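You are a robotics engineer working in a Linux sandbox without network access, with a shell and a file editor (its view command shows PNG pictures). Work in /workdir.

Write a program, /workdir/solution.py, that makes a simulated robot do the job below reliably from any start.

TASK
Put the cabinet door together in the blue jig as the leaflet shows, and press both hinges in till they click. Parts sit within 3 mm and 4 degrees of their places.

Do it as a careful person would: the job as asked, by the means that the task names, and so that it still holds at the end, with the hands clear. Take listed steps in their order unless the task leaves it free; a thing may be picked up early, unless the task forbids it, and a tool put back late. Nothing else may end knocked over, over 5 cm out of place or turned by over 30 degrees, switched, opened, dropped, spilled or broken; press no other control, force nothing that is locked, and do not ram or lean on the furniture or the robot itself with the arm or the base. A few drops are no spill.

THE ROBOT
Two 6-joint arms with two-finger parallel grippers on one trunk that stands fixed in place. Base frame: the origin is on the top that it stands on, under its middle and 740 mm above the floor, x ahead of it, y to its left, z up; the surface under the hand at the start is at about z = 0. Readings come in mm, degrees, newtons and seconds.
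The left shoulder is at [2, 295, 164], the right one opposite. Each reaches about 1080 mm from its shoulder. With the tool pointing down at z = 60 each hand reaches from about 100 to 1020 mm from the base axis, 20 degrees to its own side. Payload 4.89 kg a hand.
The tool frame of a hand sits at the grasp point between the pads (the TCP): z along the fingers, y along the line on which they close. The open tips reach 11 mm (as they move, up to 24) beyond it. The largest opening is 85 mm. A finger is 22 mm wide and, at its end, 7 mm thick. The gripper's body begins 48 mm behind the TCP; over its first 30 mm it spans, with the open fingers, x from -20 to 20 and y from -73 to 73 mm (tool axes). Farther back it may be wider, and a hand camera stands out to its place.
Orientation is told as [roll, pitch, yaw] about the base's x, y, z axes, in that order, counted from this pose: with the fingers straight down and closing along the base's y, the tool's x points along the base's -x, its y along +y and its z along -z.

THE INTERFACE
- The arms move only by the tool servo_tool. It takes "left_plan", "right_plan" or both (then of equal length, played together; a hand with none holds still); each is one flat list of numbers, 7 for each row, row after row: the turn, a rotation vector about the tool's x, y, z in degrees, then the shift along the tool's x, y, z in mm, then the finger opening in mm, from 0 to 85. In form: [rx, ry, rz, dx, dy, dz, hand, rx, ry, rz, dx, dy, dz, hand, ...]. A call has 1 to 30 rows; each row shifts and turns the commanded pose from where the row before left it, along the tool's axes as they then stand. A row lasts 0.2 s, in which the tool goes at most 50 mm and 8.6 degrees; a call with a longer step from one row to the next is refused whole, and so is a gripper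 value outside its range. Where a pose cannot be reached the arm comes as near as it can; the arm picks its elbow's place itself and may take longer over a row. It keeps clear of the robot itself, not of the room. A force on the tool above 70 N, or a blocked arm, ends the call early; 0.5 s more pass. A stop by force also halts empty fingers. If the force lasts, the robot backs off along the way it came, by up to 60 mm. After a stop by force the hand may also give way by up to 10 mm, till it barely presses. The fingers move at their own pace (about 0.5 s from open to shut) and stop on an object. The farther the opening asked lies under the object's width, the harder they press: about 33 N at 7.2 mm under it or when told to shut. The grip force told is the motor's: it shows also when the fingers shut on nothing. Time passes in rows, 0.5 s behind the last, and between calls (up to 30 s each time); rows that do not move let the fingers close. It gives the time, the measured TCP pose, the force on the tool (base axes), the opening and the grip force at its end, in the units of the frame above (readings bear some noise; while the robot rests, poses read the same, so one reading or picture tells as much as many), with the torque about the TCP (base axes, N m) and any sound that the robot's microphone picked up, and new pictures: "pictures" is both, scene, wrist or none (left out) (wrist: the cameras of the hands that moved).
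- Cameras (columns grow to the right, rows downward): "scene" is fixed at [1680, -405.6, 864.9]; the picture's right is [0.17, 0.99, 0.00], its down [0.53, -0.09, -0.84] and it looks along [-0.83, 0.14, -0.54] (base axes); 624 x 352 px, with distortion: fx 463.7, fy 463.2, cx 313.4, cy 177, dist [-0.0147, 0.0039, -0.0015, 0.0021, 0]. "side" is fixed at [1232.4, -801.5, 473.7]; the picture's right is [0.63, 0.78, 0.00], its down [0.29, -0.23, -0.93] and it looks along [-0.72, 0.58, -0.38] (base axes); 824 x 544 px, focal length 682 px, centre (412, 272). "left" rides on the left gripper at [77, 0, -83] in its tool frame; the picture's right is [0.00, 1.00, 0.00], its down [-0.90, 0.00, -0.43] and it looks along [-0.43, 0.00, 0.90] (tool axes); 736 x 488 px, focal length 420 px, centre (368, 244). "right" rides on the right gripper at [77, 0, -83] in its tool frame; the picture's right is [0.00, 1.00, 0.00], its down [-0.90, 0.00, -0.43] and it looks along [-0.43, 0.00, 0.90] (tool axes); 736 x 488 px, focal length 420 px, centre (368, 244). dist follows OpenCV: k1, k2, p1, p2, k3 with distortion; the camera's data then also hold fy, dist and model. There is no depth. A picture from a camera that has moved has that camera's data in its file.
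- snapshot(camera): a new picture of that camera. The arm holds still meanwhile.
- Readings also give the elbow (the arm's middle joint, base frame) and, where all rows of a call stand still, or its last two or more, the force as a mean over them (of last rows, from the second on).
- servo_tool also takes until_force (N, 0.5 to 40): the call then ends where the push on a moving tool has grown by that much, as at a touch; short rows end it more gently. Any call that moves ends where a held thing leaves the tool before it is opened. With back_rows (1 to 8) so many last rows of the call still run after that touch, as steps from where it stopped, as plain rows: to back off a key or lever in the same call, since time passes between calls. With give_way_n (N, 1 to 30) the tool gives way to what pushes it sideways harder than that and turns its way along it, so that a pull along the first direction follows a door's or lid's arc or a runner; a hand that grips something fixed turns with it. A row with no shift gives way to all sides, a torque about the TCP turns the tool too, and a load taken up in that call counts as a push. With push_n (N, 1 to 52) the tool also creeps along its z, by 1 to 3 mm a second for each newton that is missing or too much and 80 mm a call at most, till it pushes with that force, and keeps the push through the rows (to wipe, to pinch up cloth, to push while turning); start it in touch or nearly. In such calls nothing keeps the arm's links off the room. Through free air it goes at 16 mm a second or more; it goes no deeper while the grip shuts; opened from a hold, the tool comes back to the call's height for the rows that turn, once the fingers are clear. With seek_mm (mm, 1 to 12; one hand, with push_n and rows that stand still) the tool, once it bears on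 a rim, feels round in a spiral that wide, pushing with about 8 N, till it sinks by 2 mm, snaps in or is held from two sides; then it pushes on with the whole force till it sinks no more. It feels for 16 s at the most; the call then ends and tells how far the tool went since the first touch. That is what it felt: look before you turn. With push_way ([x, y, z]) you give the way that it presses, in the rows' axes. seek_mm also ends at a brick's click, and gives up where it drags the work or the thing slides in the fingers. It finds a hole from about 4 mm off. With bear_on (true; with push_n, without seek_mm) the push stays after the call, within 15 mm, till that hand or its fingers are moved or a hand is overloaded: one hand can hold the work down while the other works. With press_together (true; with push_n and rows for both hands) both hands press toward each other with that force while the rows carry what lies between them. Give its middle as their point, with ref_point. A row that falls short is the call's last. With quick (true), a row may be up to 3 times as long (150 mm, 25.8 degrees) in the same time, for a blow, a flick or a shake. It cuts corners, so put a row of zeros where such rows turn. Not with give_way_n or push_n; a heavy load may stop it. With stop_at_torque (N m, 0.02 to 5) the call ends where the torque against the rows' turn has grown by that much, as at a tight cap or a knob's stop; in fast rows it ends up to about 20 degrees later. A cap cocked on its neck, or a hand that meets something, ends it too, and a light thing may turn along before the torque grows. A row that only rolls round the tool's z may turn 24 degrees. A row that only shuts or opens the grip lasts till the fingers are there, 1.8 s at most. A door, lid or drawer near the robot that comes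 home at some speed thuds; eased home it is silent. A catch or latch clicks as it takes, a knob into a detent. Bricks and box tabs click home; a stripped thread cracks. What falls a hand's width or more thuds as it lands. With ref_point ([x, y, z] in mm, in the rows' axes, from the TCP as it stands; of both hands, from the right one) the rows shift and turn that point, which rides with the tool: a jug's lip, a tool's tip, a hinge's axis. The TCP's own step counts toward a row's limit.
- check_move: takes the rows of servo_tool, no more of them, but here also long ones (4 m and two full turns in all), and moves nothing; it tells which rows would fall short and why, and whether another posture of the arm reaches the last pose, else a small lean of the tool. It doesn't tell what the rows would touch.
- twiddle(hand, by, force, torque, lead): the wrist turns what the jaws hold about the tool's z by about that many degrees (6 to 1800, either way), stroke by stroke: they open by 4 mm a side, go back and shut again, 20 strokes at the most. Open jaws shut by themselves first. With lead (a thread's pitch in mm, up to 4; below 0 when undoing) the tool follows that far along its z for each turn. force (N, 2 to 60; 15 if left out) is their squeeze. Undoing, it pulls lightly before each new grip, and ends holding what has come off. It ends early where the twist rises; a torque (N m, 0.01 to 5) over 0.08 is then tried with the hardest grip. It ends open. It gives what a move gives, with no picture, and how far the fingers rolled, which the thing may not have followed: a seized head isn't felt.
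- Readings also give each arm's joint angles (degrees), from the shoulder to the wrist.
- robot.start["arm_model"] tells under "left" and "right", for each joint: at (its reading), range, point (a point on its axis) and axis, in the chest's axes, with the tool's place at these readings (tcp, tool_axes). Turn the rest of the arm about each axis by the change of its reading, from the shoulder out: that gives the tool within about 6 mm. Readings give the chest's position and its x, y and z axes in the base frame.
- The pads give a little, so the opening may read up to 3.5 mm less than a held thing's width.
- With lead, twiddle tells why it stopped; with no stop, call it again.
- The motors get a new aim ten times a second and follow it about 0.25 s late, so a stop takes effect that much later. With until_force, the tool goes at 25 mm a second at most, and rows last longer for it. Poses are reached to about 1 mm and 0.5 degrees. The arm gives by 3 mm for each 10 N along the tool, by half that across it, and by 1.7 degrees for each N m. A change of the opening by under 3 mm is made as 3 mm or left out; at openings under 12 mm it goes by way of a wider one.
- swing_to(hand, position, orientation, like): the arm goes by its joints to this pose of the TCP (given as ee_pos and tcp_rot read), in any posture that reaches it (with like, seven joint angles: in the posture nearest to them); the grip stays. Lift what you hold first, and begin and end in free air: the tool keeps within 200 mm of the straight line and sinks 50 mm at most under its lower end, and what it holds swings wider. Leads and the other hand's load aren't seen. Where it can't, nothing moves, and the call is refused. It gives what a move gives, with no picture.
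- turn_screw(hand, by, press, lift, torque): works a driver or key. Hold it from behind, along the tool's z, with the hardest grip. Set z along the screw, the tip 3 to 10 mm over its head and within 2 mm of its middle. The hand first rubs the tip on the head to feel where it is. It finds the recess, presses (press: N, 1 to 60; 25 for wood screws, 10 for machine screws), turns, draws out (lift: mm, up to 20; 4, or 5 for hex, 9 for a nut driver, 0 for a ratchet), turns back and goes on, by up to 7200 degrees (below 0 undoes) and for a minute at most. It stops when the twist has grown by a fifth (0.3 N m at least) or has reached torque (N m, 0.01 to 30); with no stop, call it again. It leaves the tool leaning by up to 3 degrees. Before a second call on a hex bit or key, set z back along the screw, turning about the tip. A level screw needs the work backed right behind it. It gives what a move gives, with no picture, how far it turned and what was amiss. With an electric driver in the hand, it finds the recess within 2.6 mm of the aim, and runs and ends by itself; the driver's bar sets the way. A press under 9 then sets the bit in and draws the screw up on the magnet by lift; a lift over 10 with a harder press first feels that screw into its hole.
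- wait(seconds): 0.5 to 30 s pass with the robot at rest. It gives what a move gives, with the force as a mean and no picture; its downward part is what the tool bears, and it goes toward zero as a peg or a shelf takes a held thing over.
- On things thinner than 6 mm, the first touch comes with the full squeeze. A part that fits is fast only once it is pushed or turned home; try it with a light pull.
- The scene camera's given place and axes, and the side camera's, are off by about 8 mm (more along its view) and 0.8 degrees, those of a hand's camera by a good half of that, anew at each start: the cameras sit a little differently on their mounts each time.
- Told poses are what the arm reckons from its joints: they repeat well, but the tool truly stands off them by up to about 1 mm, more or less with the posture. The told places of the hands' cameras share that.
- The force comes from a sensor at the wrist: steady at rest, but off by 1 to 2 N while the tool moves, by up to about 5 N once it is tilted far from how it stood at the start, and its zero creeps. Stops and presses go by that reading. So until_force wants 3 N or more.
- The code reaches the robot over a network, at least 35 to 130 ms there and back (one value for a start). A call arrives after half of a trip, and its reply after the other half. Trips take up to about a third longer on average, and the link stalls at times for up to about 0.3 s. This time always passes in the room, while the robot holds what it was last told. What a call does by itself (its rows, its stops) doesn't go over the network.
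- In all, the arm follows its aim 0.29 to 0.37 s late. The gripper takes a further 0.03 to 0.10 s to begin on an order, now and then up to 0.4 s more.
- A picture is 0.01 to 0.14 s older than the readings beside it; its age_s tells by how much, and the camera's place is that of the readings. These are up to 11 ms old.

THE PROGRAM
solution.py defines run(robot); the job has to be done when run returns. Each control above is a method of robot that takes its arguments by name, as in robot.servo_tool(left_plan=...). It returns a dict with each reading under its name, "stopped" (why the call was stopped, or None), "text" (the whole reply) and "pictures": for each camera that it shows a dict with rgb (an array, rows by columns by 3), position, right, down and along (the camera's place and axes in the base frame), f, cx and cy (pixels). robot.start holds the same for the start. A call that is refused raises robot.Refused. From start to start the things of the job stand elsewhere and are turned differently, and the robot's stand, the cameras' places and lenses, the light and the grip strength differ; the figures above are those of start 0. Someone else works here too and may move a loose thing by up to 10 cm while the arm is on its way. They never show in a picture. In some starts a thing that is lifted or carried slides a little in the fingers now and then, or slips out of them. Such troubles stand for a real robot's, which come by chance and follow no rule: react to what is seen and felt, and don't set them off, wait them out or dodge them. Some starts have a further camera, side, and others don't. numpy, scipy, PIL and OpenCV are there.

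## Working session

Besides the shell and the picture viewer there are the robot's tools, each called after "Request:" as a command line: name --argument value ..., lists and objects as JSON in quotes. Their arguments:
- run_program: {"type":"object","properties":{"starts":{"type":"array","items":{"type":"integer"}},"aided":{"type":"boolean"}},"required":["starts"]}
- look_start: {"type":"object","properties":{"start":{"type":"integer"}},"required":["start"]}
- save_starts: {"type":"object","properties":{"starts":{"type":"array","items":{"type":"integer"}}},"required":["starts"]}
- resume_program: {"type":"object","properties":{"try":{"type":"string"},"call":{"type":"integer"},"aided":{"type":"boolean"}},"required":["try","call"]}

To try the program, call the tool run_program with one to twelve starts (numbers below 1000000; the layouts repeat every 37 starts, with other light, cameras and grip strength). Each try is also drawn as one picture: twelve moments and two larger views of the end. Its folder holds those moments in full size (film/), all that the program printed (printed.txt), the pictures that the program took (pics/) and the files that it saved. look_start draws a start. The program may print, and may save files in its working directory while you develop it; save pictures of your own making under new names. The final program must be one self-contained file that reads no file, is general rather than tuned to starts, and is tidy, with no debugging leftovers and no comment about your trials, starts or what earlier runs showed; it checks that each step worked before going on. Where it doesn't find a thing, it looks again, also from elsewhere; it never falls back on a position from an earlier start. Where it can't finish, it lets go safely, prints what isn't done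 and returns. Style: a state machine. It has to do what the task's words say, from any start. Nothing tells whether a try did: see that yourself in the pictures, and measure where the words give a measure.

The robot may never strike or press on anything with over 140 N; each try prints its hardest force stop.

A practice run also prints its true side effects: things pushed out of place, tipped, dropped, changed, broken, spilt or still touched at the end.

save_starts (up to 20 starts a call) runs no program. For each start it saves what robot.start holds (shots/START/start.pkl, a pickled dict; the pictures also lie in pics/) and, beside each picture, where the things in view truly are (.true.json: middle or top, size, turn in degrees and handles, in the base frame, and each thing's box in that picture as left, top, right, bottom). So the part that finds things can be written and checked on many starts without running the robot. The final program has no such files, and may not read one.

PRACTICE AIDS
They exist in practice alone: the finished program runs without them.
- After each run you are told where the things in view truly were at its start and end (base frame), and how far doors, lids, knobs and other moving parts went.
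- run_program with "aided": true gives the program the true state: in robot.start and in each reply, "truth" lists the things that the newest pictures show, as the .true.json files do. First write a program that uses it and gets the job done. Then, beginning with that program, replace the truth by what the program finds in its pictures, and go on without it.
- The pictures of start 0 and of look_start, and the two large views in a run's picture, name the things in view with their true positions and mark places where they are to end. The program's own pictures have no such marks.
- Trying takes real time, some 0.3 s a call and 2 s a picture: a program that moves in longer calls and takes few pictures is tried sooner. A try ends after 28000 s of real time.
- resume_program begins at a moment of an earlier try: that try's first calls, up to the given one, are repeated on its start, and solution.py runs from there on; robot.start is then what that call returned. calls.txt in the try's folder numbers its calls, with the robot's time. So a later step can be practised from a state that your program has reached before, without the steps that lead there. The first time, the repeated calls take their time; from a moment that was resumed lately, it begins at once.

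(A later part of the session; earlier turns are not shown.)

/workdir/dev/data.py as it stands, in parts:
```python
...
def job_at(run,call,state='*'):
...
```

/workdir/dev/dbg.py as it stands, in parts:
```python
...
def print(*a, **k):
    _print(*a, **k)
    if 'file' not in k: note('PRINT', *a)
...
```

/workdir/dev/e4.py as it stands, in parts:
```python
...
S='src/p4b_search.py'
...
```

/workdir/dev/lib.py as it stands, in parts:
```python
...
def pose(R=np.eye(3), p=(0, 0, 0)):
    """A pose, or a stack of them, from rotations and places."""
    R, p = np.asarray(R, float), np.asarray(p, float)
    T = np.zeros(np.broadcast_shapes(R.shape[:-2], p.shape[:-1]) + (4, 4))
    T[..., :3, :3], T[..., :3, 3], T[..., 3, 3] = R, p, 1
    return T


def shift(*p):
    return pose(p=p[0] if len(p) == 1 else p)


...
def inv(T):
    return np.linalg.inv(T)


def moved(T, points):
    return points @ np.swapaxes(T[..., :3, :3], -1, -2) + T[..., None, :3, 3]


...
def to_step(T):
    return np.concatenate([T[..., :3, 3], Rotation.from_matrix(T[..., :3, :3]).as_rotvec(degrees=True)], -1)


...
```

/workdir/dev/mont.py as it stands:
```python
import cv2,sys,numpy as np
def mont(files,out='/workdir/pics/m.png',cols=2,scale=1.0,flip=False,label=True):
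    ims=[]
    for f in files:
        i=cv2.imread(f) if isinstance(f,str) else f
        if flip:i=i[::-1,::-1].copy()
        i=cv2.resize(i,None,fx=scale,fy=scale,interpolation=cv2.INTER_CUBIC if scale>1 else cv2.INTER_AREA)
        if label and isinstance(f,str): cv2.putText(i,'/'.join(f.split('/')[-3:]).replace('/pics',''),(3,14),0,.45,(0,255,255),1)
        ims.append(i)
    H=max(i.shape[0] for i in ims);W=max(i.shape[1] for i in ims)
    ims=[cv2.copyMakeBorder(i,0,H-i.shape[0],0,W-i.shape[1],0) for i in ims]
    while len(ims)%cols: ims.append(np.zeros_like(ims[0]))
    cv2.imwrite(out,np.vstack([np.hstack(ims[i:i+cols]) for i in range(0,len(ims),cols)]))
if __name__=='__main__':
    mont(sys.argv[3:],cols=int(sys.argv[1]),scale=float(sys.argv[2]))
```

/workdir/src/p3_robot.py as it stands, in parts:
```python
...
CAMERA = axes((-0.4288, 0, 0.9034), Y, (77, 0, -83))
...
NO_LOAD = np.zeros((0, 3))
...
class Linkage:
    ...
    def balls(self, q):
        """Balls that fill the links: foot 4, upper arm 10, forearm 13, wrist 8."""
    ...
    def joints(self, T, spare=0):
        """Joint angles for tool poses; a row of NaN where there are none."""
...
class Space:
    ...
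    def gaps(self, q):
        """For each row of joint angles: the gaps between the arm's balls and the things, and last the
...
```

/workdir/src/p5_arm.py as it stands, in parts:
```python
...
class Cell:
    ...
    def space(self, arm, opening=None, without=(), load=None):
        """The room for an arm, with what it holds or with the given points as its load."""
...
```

Request:
run_program --starts '[51,52,54,55,56,57,58,59,61,76,77,82]'

```text
start 51: the program ran to its end; ended at 1121 s after 485 calls; force stops 0; side effects: none; picture: runs/031_start51/film.png
truly, at the start (base frame, mm): plain stile middle [566.0, -231.0, 41.0], turned 132.0 degrees; tenoned rail middle [696.0, -407.0, 22.0], turned -151.0 degrees; tenoned rail middle [869.0, -444.0, 16.0], turned 68.0 degrees; door panel middle [226.0, -7.0, 74.0], turned 135.0 degrees; bored stile middle [551.0, -99.0, 41.0], turned -45.0 degrees; press-in hinge middle [238.0, 85.0, 29.0], turned -175.0 degrees; press-in hinge middle [252.0, 208.0, 15.0], turned -61.0 degrees; door leaflet middle [476.0, -620.0, 133.0], turned 137.0 degrees; door kit board middle [463.0, -187.0, 17.0], turned 135.0 degrees; door jig middle [414.0, -237.0, 119.0], turned 135.0 degrees
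truly, at the end (base frame, mm): plain stile middle [435.0, -216.0, 53.0], turned 135.0 degrees; tenoned rail middle [349.0, -130.0, 134.0], turned -45.0 degrees; tenoned rail middle [521.0, -302.0, 134.0], turned 135.0 degrees; door panel middle [436.0, -217.0, 132.0], turned -45.0 degrees; bored stile middle [435.0, -216.0, 215.0], turned -45.0 degrees; press-in hinge middle [504.0, -266.0, 244.0], turned -45.0 degrees; press-in hinge middle [384.0, -146.0, 244.0], turned -45.0 degrees; door leaflet middle [476.0, -620.0, 133.0], turned 137.0 degrees; door jig middle [414.0, -237.0, 119.0], turned 135.0 degrees; carton leaflet middle [226.0, -687.0, 133.0], turned -45.0 degrees

start 52: the program ran to its end; ended at 1146 s after 517 calls; force stops 0; side effects: none; picture: runs/031_start52/film.png
truly, at the start (base frame, mm): plain stile middle [548.0, -145.0, 41.0], turned -39.0 degrees; tenoned rail middle [721.0, -394.0, 22.0], turned -38.0 degrees; tenoned rail middle [867.0, -417.0, 22.0], turned 124.0 degrees; door panel middle [297.0, -7.0, 74.0], turned 135.0 degrees; bored stile middle [622.0, -99.0, 41.0], turned -45.0 degrees; press-in hinge middle [429.0, 40.0, 29.0], turned -45.0 degrees; press-in hinge middle [356.0, 149.0, 27.0], turned 71.0 degrees; door leaflet middle [600.0, -645.0, 133.0], turned 139.0 degrees; door jig middle [484.0, -237.0, 119.0], turned 135.0 degrees; door kit board middle [534.0, -187.0, 17.0], turned 135.0 degrees
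truly, at the end (base frame, mm): plain stile middle [506.0, -216.0, 53.0], turned 135.0 degrees; tenoned rail middle [592.0, -302.0, 134.0], turned 135.0 degrees; tenoned rail middle [420.0, -129.0, 134.0], turned -45.0 degrees; door panel middle [506.0, -215.0, 132.0], turned -45.0 degrees; bored stile middle [507.0, -216.0, 215.0], turned -45.0 degrees; press-in hinge middle [456.0, -146.0, 244.0], turned -45.0 degrees; press-in hinge middle [576.0, -267.0, 244.0], turned -45.0 degrees; door jig middle [484.0, -237.0, 119.0], turned 135.0 degrees; carton leaflet middle [296.0, -687.0, 133.0], turned -45.0 degrees; door leaflet middle [600.0, -645.0, 133.0], turned 139.0 degrees

start 54: the program ran to its end; ended at 1567 s after 710 calls; force stops 0; side effects: none; picture: runs/031_start54/film.png
truly, at the start (base frame, mm): plain stile middle [575.0, -146.0, 41.0], turned 135.0 degrees; tenoned rail middle [687.0, -362.0, 22.0], turned 167.0 degrees; tenoned rail middle [787.0, -191.0, 18.0], turned -164.0 degrees; door panel middle [297.0, -7.0, 74.0], turned 135.0 degrees; bored stile middle [622.0, -99.0, 41.0], turned -45.0 degrees; press-in hinge middle [230.0, -60.0, 24.0], turned -69.0 degrees; press-in hinge middle [332.0, 125.0, 27.0], turned 74.0 degrees; door jig middle [484.0, -237.0, 119.0], turned 135.0 degrees; door leaflet middle [542.0, -589.0, 133.0], turned 131.0 degrees; door kit board middle [534.0, -187.0, 17.0], turned 135.0 degrees
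truly, at the end (base frame, mm): plain stile middle [506.0, -216.0, 53.0], turned 135.0 degrees; tenoned rail middle [593.0, -302.0, 134.0], turned 135.0 degrees; tenoned rail middle [421.0, -130.0, 134.0], turned -45.0 degrees; door panel middle [508.0, -217.0, 132.0], turned 135.0 degrees; bored stile middle [506.0, -215.0, 215.0], turned -45.0 degrees; press-in hinge middle [456.0, -145.0, 244.0], turned -45.0 degrees; press-in hinge middle [576.0, -266.0, 244.0], turned -45.0 degrees; door leaflet middle [542.0, -589.0, 133.0], turned 131.0 degrees; door jig middle [485.0, -237.0, 119.0], turned 135.0 degrees; carton leaflet middle [296.0, -687.0, 133.0], turned -45.0 degrees
take: the plain stile slipped in the right hand
release: the hinge has not stayed in its place

start 55: the program ran to its end; ended at 1209 s after 546 calls; force stops 0; side effects: none; picture: runs/031_start55/film.png
truly, at the start (base frame, mm): plain stile middle [544.0, -128.0, 41.0], turned -55.0 degrees; tenoned rail middle [928.0, -381.0, 21.0], turned 76.0 degrees; tenoned rail middle [724.0, -419.0, 22.0], turned 132.0 degrees; door panel middle [297.0, -7.0, 74.0], turned 135.0 degrees; bored stile middle [622.0, -99.0, 41.0], turned -45.0 degrees; press-in hinge middle [429.0, 40.0, 29.0], turned -45.0 degrees; press-in hinge middle [235.0, -50.0, 24.0], turned -119.0 degrees; door leaflet middle [585.0, -635.0, 133.0], turned 134.0 degrees; door jig middle [484.0, -237.0, 119.0], turned 135.0 degrees; carton leaflet middle [296.0, -687.0, 133.0], turned -45.0 degrees; door kit board middle [534.0, -187.0, 17.0], turned 135.0 degrees
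truly, at the end (base frame, mm): plain stile middle [506.0, -215.0, 53.0], turned -45.0 degrees; tenoned rail middle [592.0, -302.0, 134.0], turned 135.0 degrees; tenoned rail middle [420.0, -129.0, 134.0], turned -45.0 degrees; door panel middle [507.0, -216.0, 132.0], turned -45.0 degrees; bored stile middle [507.0, -216.0, 215.0], turned -45.0 degrees; press-in hinge middle [456.0, -146.0, 244.0], turned -45.0 degrees; press-in hinge middle [576.0, -267.0, 244.0], turned -45.0 degrees; door jig middle [484.0, -237.0, 119.0], turned 135.0 degrees; door leaflet middle [585.0, -635.0, 133.0], turned 134.0 degrees; carton leaflet middle [296.0, -687.0, 133.0], turned -45.0 degrees
carry: the bored stile slipped in the right hand

start 56: the program ran to its end; ended at 1088 s after 513 calls; force stops 0; side effects: none; picture: runs/031_start56/film.png
truly, at the start (base frame, mm): plain stile middle [564.0, -162.0, 41.0], turned 140.0 degrees; tenoned rail middle [691.0, -365.0, 22.0], turned 175.0 degrees; tenoned rail middle [798.0, -400.0, 22.0], turned 56.0 degrees; door panel middle [262.0, 28.0, 74.0], turned 135.0 degrees; bored stile middle [587.0, -64.0, 41.0], turned -45.0 degrees; press-in hinge middle [394.0, 76.0, 29.0], turned -45.0 degrees; press-in hinge middle [343.0, 195.0, 27.0], turned -44.0 degrees; door jig middle [449.0, -201.0, 119.0], turned 135.0 degrees; door leaflet middle [509.0, -565.0, 133.0], turned 133.0 degrees; door kit board middle [499.0, -152.0, 17.0], turned 135.0 degrees
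truly, at the end (base frame, mm): plain stile middle [470.0, -180.0, 53.0], turned 135.0 degrees; tenoned rail middle [556.0, -267.0, 134.0], turned 135.0 degrees; tenoned rail middle [384.0, -94.0, 134.0], turned -45.0 degrees; door panel middle [471.0, -181.0, 132.0], turned -45.0 degrees; bored stile middle [470.0, -180.0, 215.0], turned -45.0 degrees; press-in hinge middle [420.0, -111.0, 244.0], turned -45.0 degrees; press-in hinge middle [539.0, -231.0, 244.0], turned -45.0 degrees; door leaflet middle [509.0, -565.0, 133.0], turned 133.0 degrees; carton leaflet middle [261.0, -651.0, 133.0], turned -45.0 degrees; door jig middle [449.0, -201.0, 119.0], turned 135.0 degrees

start 57: the program ran to its end; ended at 1049 s after 482 calls; force stops 0; side effects: none; picture: runs/031_start57/film.png
truly, at the start (base frame, mm): plain stile middle [575.0, -146.0, 41.0], turned 135.0 degrees; tenoned rail middle [917.0, -449.0, 16.0], turned 41.0 degrees; tenoned rail middle [699.0, -338.0, 22.0], turned 13.0 degrees; door panel middle [297.0, -7.0, 74.0], turned 135.0 degrees; bored stile middle [622.0, -99.0, 41.0], turned -45.0 degrees; press-in hinge middle [306.0, 131.0, 24.0], turned -24.0 degrees; door leaflet middle [589.0, -622.0, 133.0], turned 135.0 degrees; carton leaflet middle [296.0, -687.0, 133.0], turned -45.0 degrees; door kit board middle [534.0, -187.0, 17.0], turned 135.0 degrees; door jig middle [484.0, -237.0, 119.0], turned 135.0 degrees
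truly, at the end (base frame, mm): plain stile middle [505.0, -215.0, 53.0], turned 135.0 degrees; tenoned rail middle [592.0, -302.0, 134.0], turned 135.0 degrees; tenoned rail middle [419.0, -130.0, 134.0], turned -45.0 degrees; door panel middle [505.0, -215.0, 132.0], turned 135.0 degrees; bored stile middle [505.0, -216.0, 215.0], turned -45.0 degrees; press-in hinge middle [455.0, -147.0, 244.0], turned -45.0 degrees; press-in hinge middle [575.0, -267.0, 244.0], turned -45.0 degrees; door leaflet middle [589.0, -622.0, 133.0], turned 135.0 degrees; door jig middle [484.0, -237.0, 119.0], turned 135.0 degrees; carton leaflet middle [296.0, -687.0, 133.0], turned -45.0 degrees

start 58: the program ran to its end; ended at 1191 s after 522 calls; force stops 0; side effects: none; picture: runs/031_start58/film.png
truly, at the start (base frame, mm): plain stile middle [575.0, -146.0, 41.0], turned 135.0 degrees; tenoned rail middle [771.0, -382.0, 22.0], turned -134.0 degrees; tenoned rail middle [879.0, -405.0, 22.0], turned 141.0 degrees; door panel middle [297.0, -7.0, 74.0], turned 135.0 degrees; bored stile middle [622.0, -99.0, 41.0], turned -45.0 degrees; press-in hinge middle [347.0, 42.0, 29.0], turned 151.0 degrees; press-in hinge middle [318.0, 162.0, 24.0], turned -55.0 degrees; door jig middle [484.0, -237.0, 119.0], turned 135.0 degrees; door leaflet middle [571.0, -630.0, 133.0], turned 139.0 degrees; door kit board middle [534.0, -187.0, 17.0], turned 135.0 degrees
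truly, at the end (base frame, mm): plain stile middle [506.0, -216.0, 53.0], turned 135.0 degrees; tenoned rail middle [592.0, -302.0, 134.0], turned 135.0 degrees; tenoned rail middle [420.0, -130.0, 134.0], turned -45.0 degrees; door panel middle [507.0, -217.0, 132.0], turned 135.0 degrees; bored stile middle [507.0, -217.0, 215.0], turned -45.0 degrees; press-in hinge middle [576.0, -268.0, 244.0], turned -45.0 degrees; press-in hinge middle [456.0, -147.0, 244.0], turned -45.0 degrees; door leaflet middle [571.0, -630.0, 133.0], turned 139.0 degrees; door jig middle [484.0, -237.0, 119.0], turned 135.0 degrees; carton leaflet middle [296.0, -687.0, 133.0], turned -45.0 degrees
release: the hinge has not stayed in its place

start 59: the program ran to its end; ended at 1049 s after 473 calls; force stops 0; side effects: none; picture: runs/031_start59/film.png
truly, at the start (base frame, mm): plain stile middle [575.0, -146.0, 41.0], turned 135.0 degrees; tenoned rail middle [715.0, -395.0, 22.0], turned -132.0 degrees; tenoned rail middle [938.0, -414.0, 17.0], turned -139.0 degrees; door panel middle [297.0, -7.0, 74.0], turned 135.0 degrees; bored stile middle [622.0, -99.0, 41.0], turned -45.0 degrees; press-in hinge middle [429.0, 40.0, 29.0], turned -45.0 degrees; press-in hinge middle [365.0, 104.0, 29.0], turned -45.0 degrees; door jig middle [484.0, -237.0, 119.0], turned 135.0 degrees; door leaflet middle [579.0, -649.0, 133.0], turned 140.0 degrees; door kit board middle [534.0, -187.0, 17.0], turned 135.0 degrees
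truly, at the end (base frame, mm): plain stile middle [506.0, -216.0, 53.0], turned -45.0 degrees; tenoned rail middle [592.0, -302.0, 134.0], turned 135.0 degrees; tenoned rail middle [420.0, -130.0, 134.0], turned -45.0 degrees; door panel middle [506.0, -217.0, 132.0], turned -45.0 degrees; bored stile middle [506.0, -215.0, 215.0], turned -45.0 degrees; press-in hinge middle [455.0, -146.0, 244.0], turned -45.0 degrees; press-in hinge middle [575.0, -267.0, 244.0], turned -45.0 degrees; door jig middle [484.0, -237.0, 119.0], turned 135.0 degrees; door leaflet middle [579.0, -649.0, 133.0], turned 140.0 degrees; carton leaflet middle [296.0, -687.0, 133.0], turned -45.0 degrees

start 61: the program ran to its end; ended at 3390 s after 1140 calls; force stops 0; side effects: none; picture: runs/031_start61/film.png
truly, at the start (base frame, mm): plain stile middle [527.0, -132.0, 41.0], turned 135.0 degrees; tenoned rail middle [781.0, -355.0, 36.0], turned -173.0 degrees; tenoned rail middle [880.0, -381.0, 18.0], turned 88.0 degrees; door panel middle [226.0, -7.0, 74.0], turned 135.0 degrees; bored stile middle [551.0, -99.0, 41.0], turned -45.0 degrees; press-in hinge middle [206.0, -115.0, 23.0], turned -19.0 degrees; press-in hinge middle [204.0, 133.0, 15.0], turned 4.0 degrees; door jig middle [414.0, -237.0, 119.0], turned 135.0 degrees; door leaflet middle [505.0, -633.0, 133.0], turned 140.0 degrees; door kit board middle [463.0, -187.0, 17.0], turned 135.0 degrees
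truly, at the end (base frame, mm): plain stile middle [435.0, -216.0, 53.0], turned 135.0 degrees; tenoned rail middle [349.0, -130.0, 134.0], turned -45.0 degrees; tenoned rail middle [521.0, -302.0, 134.0], turned 135.0 degrees; door panel middle [435.0, -216.0, 132.0], turned -45.0 degrees; bored stile middle [436.0, -217.0, 215.0], turned -45.0 degrees; press-in hinge middle [398.0, -135.0, 238.0], turned -47.0 degrees; press-in hinge middle [204.0, 133.0, 15.0], turned 4.0 degrees; door leaflet middle [505.0, -633.0, 133.0], turned 140.0 degrees; door jig middle [414.0, -237.0, 119.0], turned 135.0 degrees; carton leaflet middle [226.0, -687.0, 133.0], turned -45.0 degrees
carry: the hinge slipped in the right hand
press: the hinge does not click
survey: not found: a hinge
survey: not found: a hinge
survey: not found: a hinge
survey: not found: a hinge
survey: not found: a hinge
survey: not found: a hinge
survey: not found: a hinge
survey: not found: a hinge
Not done: a hinge is not in its place.
Not done: a hinge is not in its place.

start 76: the program ran to its end; ended at 1919 s after 792 calls; force stops 0; side effects: none; picture: runs/031_start76/film.png
truly, at the start (base frame, mm): plain stile middle [504.0, -146.0, 41.0], turned 135.0 degrees; tenoned rail middle [731.0, -305.0, 36.0], turned -5.0 degrees; tenoned rail middle [821.0, -325.0, 22.0], turned 29.0 degrees; door panel middle [226.0, -7.0, 74.0], turned 135.0 degrees; bored stile middle [551.0, -99.0, 41.0], turned -45.0 degrees; press-in hinge middle [358.0, 40.0, 29.0], turned -45.0 degrees; press-in hinge middle [235.0, 197.0, 17.0], turned -128.0 degrees; door jig middle [414.0, -237.0, 119.0], turned 135.0 degrees; door leaflet middle [515.0, -642.0, 133.0], turned 131.0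 degrees; door kit board middle [463.0, -187.0, 17.0], turned 135.0 degrees
truly, at the end (base frame, mm): plain stile middle [435.0, -216.0, 53.0], turned 135.0 degrees; tenoned rail middle [349.0, -130.0, 134.0], turned -45.0 degrees; tenoned rail middle [521.0, -302.0, 134.0], turned 135.0 degrees; door panel middle [436.0, -216.0, 132.0], turned -45.0 degrees; bored stile middle [435.0, -216.0, 215.0], turned -45.0 degrees; press-in hinge middle [384.0, -146.0, 244.0], turned -45.0 degrees; press-in hinge middle [504.0, -267.0, 244.0], turned -45.0 degrees; door leaflet middle [515.0, -642.0, 133.0], turned 131.0 degrees; door jig middle [414.0, -237.0, 119.0], turned 135.0 degrees; carton leaflet middle [226.0, -687.0, 133.0], turned -45.0 degrees
carry: the bored stile slipped in the right hand
carry: the bored stile slipped in the right hand
carry: the hinge slipped in the right hand
take: the hinge has moved

start 77: the program ran to its end; ended at 1413 s after 610 calls; force stops 0; side effects: none; picture: runs/031_start77/film.png
truly, at the start (base frame, mm): plain stile middle [505.0, -146.0, 41.0], turned 135.0 degrees; tenoned rail middle [716.0, -427.0, 22.0], turned 80.0 degrees; tenoned rail middle [626.0, -311.0, 24.0], turned 53.0 degrees; door panel middle [226.0, -7.0, 74.0], turned 135.0 degrees; bored stile middle [551.0, -99.0, 41.0], turned -45.0 degrees; press-in hinge middle [358.0, 40.0, 29.0], turned -45.0 degrees; press-in hinge middle [220.0, 121.0, 24.0], turned 157.0 degrees; door leaflet middle [473.0, -614.0, 133.0], turned 133.0 degrees; door jig middle [414.0, -237.0, 119.0], turned 135.0 degrees; door kit board middle [463.0, -187.0, 17.0], turned 135.0 degrees
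truly, at the end (base frame, mm): plain stile middle [435.0, -216.0, 53.0], turned -45.0 degrees; tenoned rail middle [350.0, -130.0, 134.0], turned -45.0 degrees; tenoned rail middle [521.0, -302.0, 134.0], turned 135.0 degrees; door panel middle [435.0, -216.0, 132.0], turned 135.0 degrees; bored stile middle [435.0, -216.0, 215.0], turned -45.0 degrees; press-in hinge middle [384.0, -146.0, 244.0], turned -45.0 degrees; press-in hinge middle [504.0, -267.0, 244.0], turned -45.0 degrees; door leaflet middle [473.0, -614.0, 133.0], turned 133.0 degrees; door jig middle [414.0, -237.0, 119.0], turned 135.0 degrees; carton leaflet middle [225.0, -687.0, 133.0], turned -45.0 degrees
line_up: the rail has slid too far in the fingers

start 82: the program ran to its end; ended at 1645 s after 665 calls; force stops 0; side effects: none; picture: runs/031_start82/film.png
truly, at the start (base frame, mm): plain stile middle [427.0, 199.0, 10.0], turned 136.0 degrees; tenoned rail middle [776.0, -205.0, 22.0], turned 36.0 degrees; tenoned rail middle [864.0, -405.0, 18.0], turned 49.0 degrees; door panel middle [262.0, 28.0, 74.0], turned 135.0 degrees; bored stile middle [587.0, -64.0, 41.0], turned -45.0 degrees; press-in hinge middle [394.0, 76.0, 29.0], turned -45.0 degrees; press-in hinge middle [229.0, 193.0, 17.0], turned -106.0 degrees; door jig middle [449.0, -201.0, 119.0], turned 135.0 degrees; door leaflet middle [548.0, -569.0, 133.0], turned 135.0 degrees; door kit board middle [499.0, -152.0, 17.0], turned 135.0 degrees
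truly, at the end (base frame, mm): plain stile middle [470.0, -180.0, 53.0], turned 135.0 degrees; tenoned rail middle [385.0, -94.0, 134.0], turned -45.0 degrees; tenoned rail middle [556.0, -266.0, 134.0], turned 135.0 degrees; door panel middle [470.0, -179.0, 132.0], turned -45.0 degrees; bored stile middle [472.0, -181.0, 215.0], turned -45.0 degrees; press-in hinge middle [421.0, -112.0, 244.0], turned -45.0 degrees; press-in hinge middle [541.0, -232.0, 244.0], turned -45.0 degrees; door leaflet middle [548.0, -569.0, 133.0], turned 135.0 degrees; carton leaflet middle [261.0, -651.0, 133.0], turned -45.0 degrees; door jig middle [449.0, -201.0, 119.0], turned 135.0 degrees
take: the plain stile slipped in the right hand
survey: the right arm did not get through: stopped in row 1 (right hand): the held thing left the tool; the commanded pose is now the measured one
hand_over: the left arm did not get through: left hand out of reach, approached as far as the arm can
carry: the bored stile slipped in the right hand
```

```bash
cd /workdir; grep -n "does not click" -m1 runs/031_start61/log.txt; awk '/choose hinge/{f=1} f' runs/031_start61/log.txt | grep -v "^jitter\|^kit\|^   \(plain\|bored\|rail\|panel\)" | cut -c1-190 | head -150
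```

```text
287:again the hinge does not click
choose hinge [ 4.23 -3.42 -4.07  4.35] [ 85.   30.5 221.5]
STATE locate 707.10 329
   hinge [242.4 110.5  27.5] x [-0.42  0.85 -0.32] up [-0.32 -0.01  0.95] sup 0.86 573 cover 0.96
STATE plan 721.30 335
plan right line_up 2.65 39.80 [20.69  0.   29.06] [ 0.26  0.   -0.97] [0.97 0.   0.26] [ 85.18  30.55 221.84  69.24 -69.23  69.36] [0. 0. 0.]
STATE take 721.30 335
there hinge 0.96 246.19 1.00 [ 0.08 -0.11  0.35  0.35  0.11 -0.06]
there hinge 0.91 238.68 1.00 [-0.27 -0.28  0.71  0.35 -0.43 -0.13]
gripped 16.10 [-1.   0.3  0.4] [-0.21  0.08  0.43  0.04 -0.17  0.23]
STATE carry 743.30 344
   # 345 ['heard: thud', 'stopped in row 12 (right hand): the held thing left the tool; the commanded pose is now the measured one'] {'heard': 'thud'}
PRINT carry: the hinge slipped in the right hand
STATE recover 746.60 345
STATE survey 746.60 345
there bored stile 0.92 1768.15 1.00 [-0.   -0.01  0.01 -0.01  0.01  0.  ]
   hinge [427.6 -58.2  13.4] x [-0.76  0.65 -0.05] up [-0.05  0.06  1.  ] sup 0.94 925 cover 0
   hinge [224.5 121.5  30.4] x [-0.03  0.87 -0.49] up [-0.49  0.    0.87] sup 0.90 1632 cover 0
STATE choose 818.80 377
choose hinge [ 3.36 -3.42 -4.07  3.39] [ 85.   30.5 221.5]
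STATE locate 818.80 377
   hinge [224.1 121.3  29.3] x [-0.03  0.87 -0.49] up [-0.49  0.01  0.87] sup 0.82 525 cover 0.96
STATE plan 856.70 384
plan right line_up 1.78 39.80 [14.81  0.   26.62] [ 0.5   0.   -0.87] [0.87 0.   0.5 ] [ 85.1   30.64 221.85  69.34 -69.25  69.33] [0. 0. 0.]
STATE take 856.70 384
there hinge 0.90 232.86 1.00 [-0.17 -0.1   1.32 -0.13  0.18 -0.08]
there hinge 0.89 225.62 1.00 [-0.12 -0.18  0.99 -0.28  0.14 -0.09]
gripped 16.10 [-0.5 -0.4  0. ] [-0.65 -0.49 -0.64  0.16  0.17  0.05]
STATE carry 883.40 395
STATE line_up 895.80 398
measured [ 0.11 -0.07 -0.6   0.66 -0.77  0.39] sup 0.92 218 kit 0.79 [0.91 0.56 0.9  0.   0.95] [128  20 168   0 456]
gate [  0.25 -16.47   0.24   0.17   0.08   0.33]
measured [-0.01  0.07 -0.13 -0.13 -0.19 -0.41] sup 0.89 416 kit 0.90 [0.91 0.63 0.86 0.   0.97] [127  23 235   0 552]
gate [  0.37 -16.9   -0.15  -0.08   0.19   0.12]
STATE insert 920.90 411
steered [  0.09 -15.91  -0.95  -0.08   0.19   0.12]
lead [  0.37 -14.5   -0.85  -0.08   0.19   0.12] [-0.21 -0.21  0.1 ] [-0.02  0.01 -0.05] -0.01
lead [  0.02 -12.45  -0.25  -0.08   0.19   0.12] [-0.07 -0.35  0.6 ] [-0.09 -0.01 -0.04] -0.01
lead [  0.45 -11.18  -0.65  -0.08   0.19   0.12] [-0.   -0.28  0.4 ] [-0.08 -0.02 -0.02] -0.02
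lead [ -0.33 -10.54  -0.65  -0.08   0.19   0.12] [-0.   -0.57  0.1 ] [-0.06 -0.01 -0.02] -0.01
lead [-0.19 -8.7  -0.15 -0.08  0.19  0.12] [ 0.14 -0.28  0.2 ] [-0.05 -0.04  0.  ] -0.03
lead [ 0.38 -7.15 -0.35 -0.08  0.19  0.12] [ 0.42 -0.14  0.3 ] [-0.04 -0.04  0.02] -0.01
lead [ 0.24 -5.31 -0.64 -0.08  0.19  0.12] [ 0.14 -0.14  0.1 ] [-0.03 -0.01  0.  ] -0.00
lead [ 0.1  -3.75 -0.44 -0.08  0.19  0.12] [-0.71 -0.28  0.6 ] [-0.04  0.01 -0.04] -0.04
lead [-0.29 -2.83 -0.54 -0.08  0.14  0.21] [0.21 0.07 0.5 ] [ 0.04 -0.02 -0.02] -0.01
lead [ 0.03 -2.16 -0.11 -0.18  0.19  0.12] [-0.22 -3.04  0.1 ] [-0.1   0.   -0.03] -0.01
STATE release 940.40 424
   # 426 ['the right upper arm leant on something, up to 7 N'] {'the right upper arm leant on something, up to 7 N': ''}
released [-0.95 -2.01 -1.44  0.14  0.36  0.09] 0.64
STATE choose 952.90 430
STATE press 952.90 430
   # 435 ["stopped in row 18 (right hand): the force on the tool changed by as much as was asked; the commanded pose now lies on the row's line, as far along as the tool got"] {}
again the hinge does not click
STATE press 974.50 436
   # 442 ["stopped in row 18 (right hand): the force on the tool changed by as much as was asked; the commanded pose now lies on the row's line, as far along as the tool got"] {}
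again the hinge does not click
STATE press 995.30 443
   # 449 ["stopped in row 17 (right hand): the force on the tool changed by as much as was asked; the commanded pose now lies on the row's line, as far along as the tool got"] {}
again the hinge does not click
STATE press 1015.90 450
   # 455 ["stopped in row 17 (right hand): the force on the tool changed by as much as was asked; the commanded pose now lies on the row's line, as far along as the tool got"] {}
again the hinge does not click
STATE press 1034.70 456
   # 462 ["stopped in row 16 (right hand): the force on the tool changed by as much as was asked; the commanded pose now lies on the row's line, as far along as the tool got"] {}
again the hinge does not click
PRINT press: the hinge does not click
STATE recover 1055.80 463
STATE survey 1055.80 463
there hinge 0.43 925.98 1.00 [0.34 0.51 0.15 0.46 0.78 0.02]
there bored stile 0.93 1690.12 1.00 [ 0.   -0.01  0.01 -0.02  0.    0.01]
missing ['a hinge']
missing ['a hinge']
PRINT survey: not found: a hinge
STATE recover 1324.70 546
STATE survey 1368.40 551
there bored stile 0.85 1861.58 0.99 [-0.   -0.01  0.01 -0.01  0.   -0.  ]
missing ['a hinge']
missing ['a hinge']
PRINT survey: not found: a hinge
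STATE recover 1623.70 634
STATE survey 1667.20 639
there bored stile 0.87 1800.66 1.00 [ 0.01 -0.01  0.02 -0.01  0.01  0.01]
missing ['a hinge']
missing ['a hinge']
PRINT survey: not found: a hinge
STATE recover 1892.80 716
STATE survey 1939.30 723
there bored stile 0.88 1892.39 1.00 [ 0.02 -0.01  0.01 -0.02  0.01  0.01]
missing ['a hinge']
missing ['a hinge']
PRINT survey: not found: a hinge
STATE recover 2186.70 800
STATE survey 2229.50 805
there bored stile 0.85 1926.86 0.99 [ 0.01 -0.02  0.02 -0.03  0.02  0.01]
missing ['a hinge']
missing ['a hinge']
PRINT survey: not found: a hinge
STATE recover 2458.70 879
STATE survey 2502.70 884
there bored stile 0.84 1796.25 1.00 [ 0.01 -0.01  0.02 -0.    0.01  0.01]
missing ['a hinge']
missing ['a hinge']
PRINT survey: not found: a hinge
STATE recover 2759.40 963
STATE survey 2805.70 969
there bored stile 0.84 2145.73 1.00 [ 0.02 -0.01  0.   -0.02  0.01  0.01]
missing ['a hinge']
missing ['a hinge']
PRINT survey: not found: a hinge
STATE recover 3039.30 1045
STATE survey 3082.40 1050
there bored stile 0.83 2001.47 0.99 [ 0.01 -0.02  0.01 -0.03  0.01  0.  ]
missing ['a hinge']
missing ['a hinge']
PRINT survey: not found: a hinge
PRINT Not done: a hinge is not in its place.
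PRINT Not done: a hinge is not in its place.
```

```bash
cd /workdir; ls runs/031_start61/*.jpg | sed -n 20,36p; sed -n 420,436p runs/031_start61/calls.txt | cut -c1-200; grep -l "leant" runs/0*/log.txt; grep -h "leant" runs/0*/log.txt | cut -c1-150 | head -20
```

```text
runs/031_start61/d20_released.jpg
runs/031_start61/d21_locate.jpg
runs/031_start61/d22_there.jpg
runs/031_start61/d23_measure.jpg
runs/031_start61/d24_measure.jpg
runs/031_start61/d25_released.jpg
runs/031_start61/d26_locate.jpg
runs/031_start61/d27_survey.jpg
runs/031_start61/d28_locate.jpg
runs/031_start61/d29_measure.jpg
runs/031_start61/d30_measure.jpg
runs/031_start61/d31_released.jpg
runs/031_start61/d32_there.jpg
runs/031_start61/d33_survey.jpg
runs/031_start61/d34_survey.jpg
runs/031_start61/d35_survey.jpg
runs/031_start61/d36_survey.jpg
420 934.4 s servo_tool
421 935.9 s servo_tool
422 937.4 s servo_tool
423 938.9 s servo_tool
424 940.4 s servo_tool
425 942.1 s servo_tool
426 945.4 s servo_tool
427 945.5 s snapshot
428 945.7 s snapshot
429 951.2 s servo_tool
430 952.9 s servo_tool
431 954.7 s servo_tool
432 961.5 s servo_tool
433 963.2 s servo_tool
434 966.9 s servo_tool
435 971.2 s servo_tool
436 974.5 s servo_tool
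runs/028_start16/log.txt
runs/031_start61/log.txt
   # 365 ['the right forearm leant on something, up to 75 N', 'hardest press of base, trunk or arm so far: 75 N', 'stops so far: 1', 'stopped in row 1
   # 426 ['the right upper arm leant on something, up to 7 N'] {'the right upper arm leant on something, up to 7 N': ''}
```

View /workdir/runs/031_start61/d31_released.jpg

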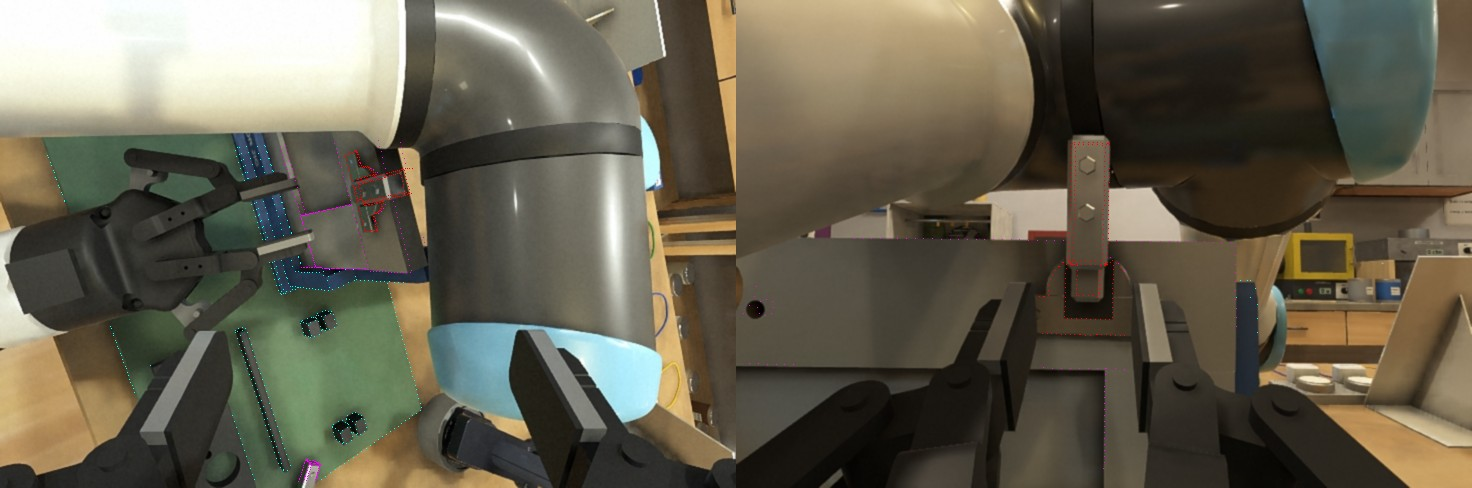

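View /workdir/runs/031_start61/film.png

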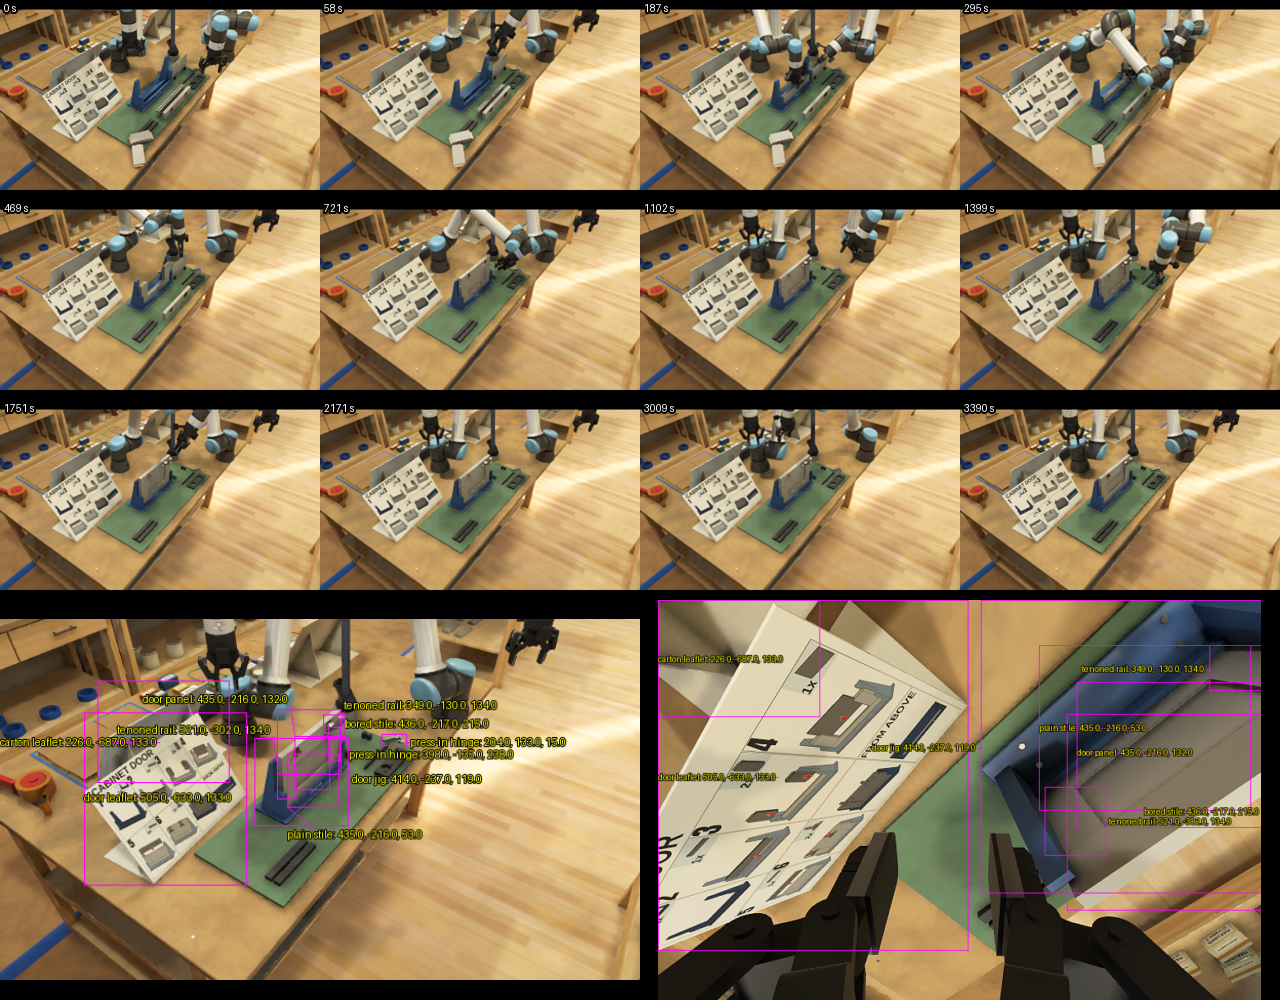

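```bash
cd /workdir; grep "leant" -B12 -A8 runs/028_start16/log.txt | cut -c1-330; ls runs/031_start61/pics | sed -n '/^1[0-9][0-9]/p' | head -40 | tr '\n' ' '
```

```text
lead [  0.09 -14.23  -0.2    0.19   0.35  -0.08] [ 0.78 -0.64 -0.1 ] [-0.   -0.01  0.1 ] 0.01
lead [  0.37 -12.54  -0.4    0.19   0.35  -0.08] [ 0.78 -0.78 -0.1 ] [-0.01 -0.01  0.1 ] 0.01
lead [  0.37 -10.27   0.5    0.19   0.35  -0.08] [ 0.35 -0.07 -0.3 ] [0.02 0.01 0.03] 0.02
lead [ 0.73 -9.07  0.1   0.19  0.35 -0.08] [ 0.21 -0.5  -0.2 ] [-0.01  0.02  0.02] 0.03
lead [-0.12 -8.08 -0.1   0.19  0.35 -0.08] [ 0.07 -0.5  -0.5 ] [0.03 0.03 0.01] 0.03
lead [ 0.4  -6.49  0.41  0.09  0.3  -0.08] [-0.35 -0.21 -1.6 ] [-0.04 -0.01 -0.  ] -0.02
lead [-0.05 -4.62  0.4   0.19  0.35 -0.08] [ 0.28 -0.42  0.1 ] [-0.03  0.    0.03] 0.01
lead [ 0.45 -3.27  0.1   0.19  0.35 -0.08] [ 0.07 -0.5  -0.3 ] [ 0.02  0.01 -0.01] 0.01
lead [ 0.8  -1.93 -0.1   0.19  0.35 -0.08] [ 0.14 -0.71 -0.1 ] [0.01 0.01 0.02] 0.01
lead [ 0.31 -1.75 -0.39  0.09  0.35 -0.08] [ 0.63 -2.33 -0.2 ] [-0.    0.    0.05] 0.02
lead [ 0.16 -1.47  0.3   0.09  0.37 -0.07] [-0.07 -4.03 -0.1 ] [-0.04 -0.01  0.05] -0.02
STATE release 782.80 363
   # 365 ['the right forearm leant on something, up to 75 N', 'hardest press of base, trunk or arm so far: 75 N', 'stops so far: 1', 'stopped in row 13 (right hand): the arm was blocked (forearm on something outside); the commanded pose is now the measured one'] {'the right forearm leant on something, up to 75 N': '', 'hardest p
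released [-0.6  -2.69 -0.88 -0.07 -0.34 -0.19] 0.90
   # 368 ['hardest press of base, trunk or arm so far: 75 N', 'stops so far: 1'] {'hardest press of base, trunk or arm so far': '75 N', 'stops so far': 1}
STATE choose 796.40 368
STATE press 796.40 368
   # 369 ['hardest press of base, trunk or arm so far: 75 N', 'stops so far: 1'] {'hardest press of base, trunk or arm so far': '75 N', 'stops so far': 1}
   # 370 ['hardest press of base, trunk or arm so far: 75 N', 'stops so far: 1'] {'hardest press of base, trunk or arm so far': '75 N', 'stops so far': 1}
   # 371 ['hardest press of base, trunk or arm so far: 75 N', 'stops so far: 1'] {'hardest press of base, trunk or arm so far': '75 N', 'stops so far': 1}
   # 372 ['hardest press of base, trunk or arm so far: 75 N', 'stops so far: 1'] {'hardest press of base, trunk or arm so far': '75 N', 'stops so far': 1}
1004_right.json 1004_right.png 1007_right.json 1007_right.png 1011_left.json 1011_left.png 1014_left.json 1014_left.png 1016_left.json 1016_left.png 1024_right.json 1024_right.png 1029_right.json 1029_right.png 1031_right.json 1031_right.png 1042_left.json 1042_left.png 1045_left.json 1045_left.png 1049_left.json 1049_left.png 1052_left.json 1052_left.png 1054_left.json 1054_left.png 1057_left.json 1057_left.png 1061_right.json 1061_right.png 1065_right.json 1065_right.png 1067_right.json 1067_right.png 1069_right.json 1069_right.png 106_left.json 106_left.png 1071_right.json 1071_right.png 
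```

```bash
cd /workdir/dev; ls ../runs/028_start16/s36*; cat > t26.py <<'EOF'
from data import *
S.CALLS=[0]
for run,call,nxt in (('031_start61',424,427),('028_start16',363,366)):
    j=job_at(run,call,'release');c=j.cell;p=j.part;K=inv(c.kit.pose);a=j.worker
    a.held=None
    P=[json.load(open(f)) for f in sorted(glob.glob(f'/workdir/runs/{run}/pics/{nxt+1}_right.json')+glob.glob(f'/workdir/runs/{run}/pics/{nxt}_right.json'))]
    cam=P[0];T=pose(np.array([cam[k] for k in('right','down','along')]).T,cam['position'])@inv(CAMERA)
    print(run,'stopped at',to_step(inv(a.aim)@T))
    for b in (0,14,24,38,50,60):
        q=a.linkage.joints(a.aim@shift(0,0,-b))
        g0=c.space(a,30,[p],NO_LOAD).gaps(q)[0,:31];g1=c.space(a,30,load=NO_LOAD).gaps(q)[0,:31]
        print(b,q.round(1),g0.min().round(1),g0.argmin(),g1.min().round(1),g1.argmin(), moved(K,a.linkage.balls(q)[0,g1.argmin()+4,:3][None]).round())
EOF
OMP_NUM_THREADS=1 python t26.py
```

```text
../runs/028_start16/s363_release.pkl
../runs/028_start16/s368_choose.pkl
../runs/028_start16/s368_press.pkl
031_start61 stopped at [-153.08  163.1    76.7     0.42 -137.25   18.18]
0 [[ 30.   56.5  63.5  -0.4 102.8   7.6]] 19.6 13 16.0 11 [[ 14.  27. 351.]]
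14 [[ 30.2  58.6  60.3  -1.5 102.5   7.4]] 27.2 12 13.6 11 [[ 14.  17. 339.]]
24 [[ 30.4  60.2  57.8  -2.3 102.4   7.3]] 18.8 12 13.0 11 [[ 14.  10. 330.]]
38 [[ 30.7  62.5  54.2  -3.6 102.1   7.2]] 12.5 12 6.3 7 [[172.  46. 359.]]
50 [[ 30.9  64.6  50.8  -4.9 102.    7.1]] 11.8 11 -6.8 8 [[104.  57. 345.]]
60 [[ 31.1  66.4  47.9  -6.  101.8   7. ]] 1.4 11 -19.0 8 [[104.  51. 333.]]Traceback (most recent call last):
  File "/workdir/dev/t26.py", line 7, in <module>
    cam=P[0];T=pose(np.array([cam[k] for k in('right','down','along')]).T,cam['position'])@inv(CAMERA)
        ~^^^
IndexError: list index out of range
```

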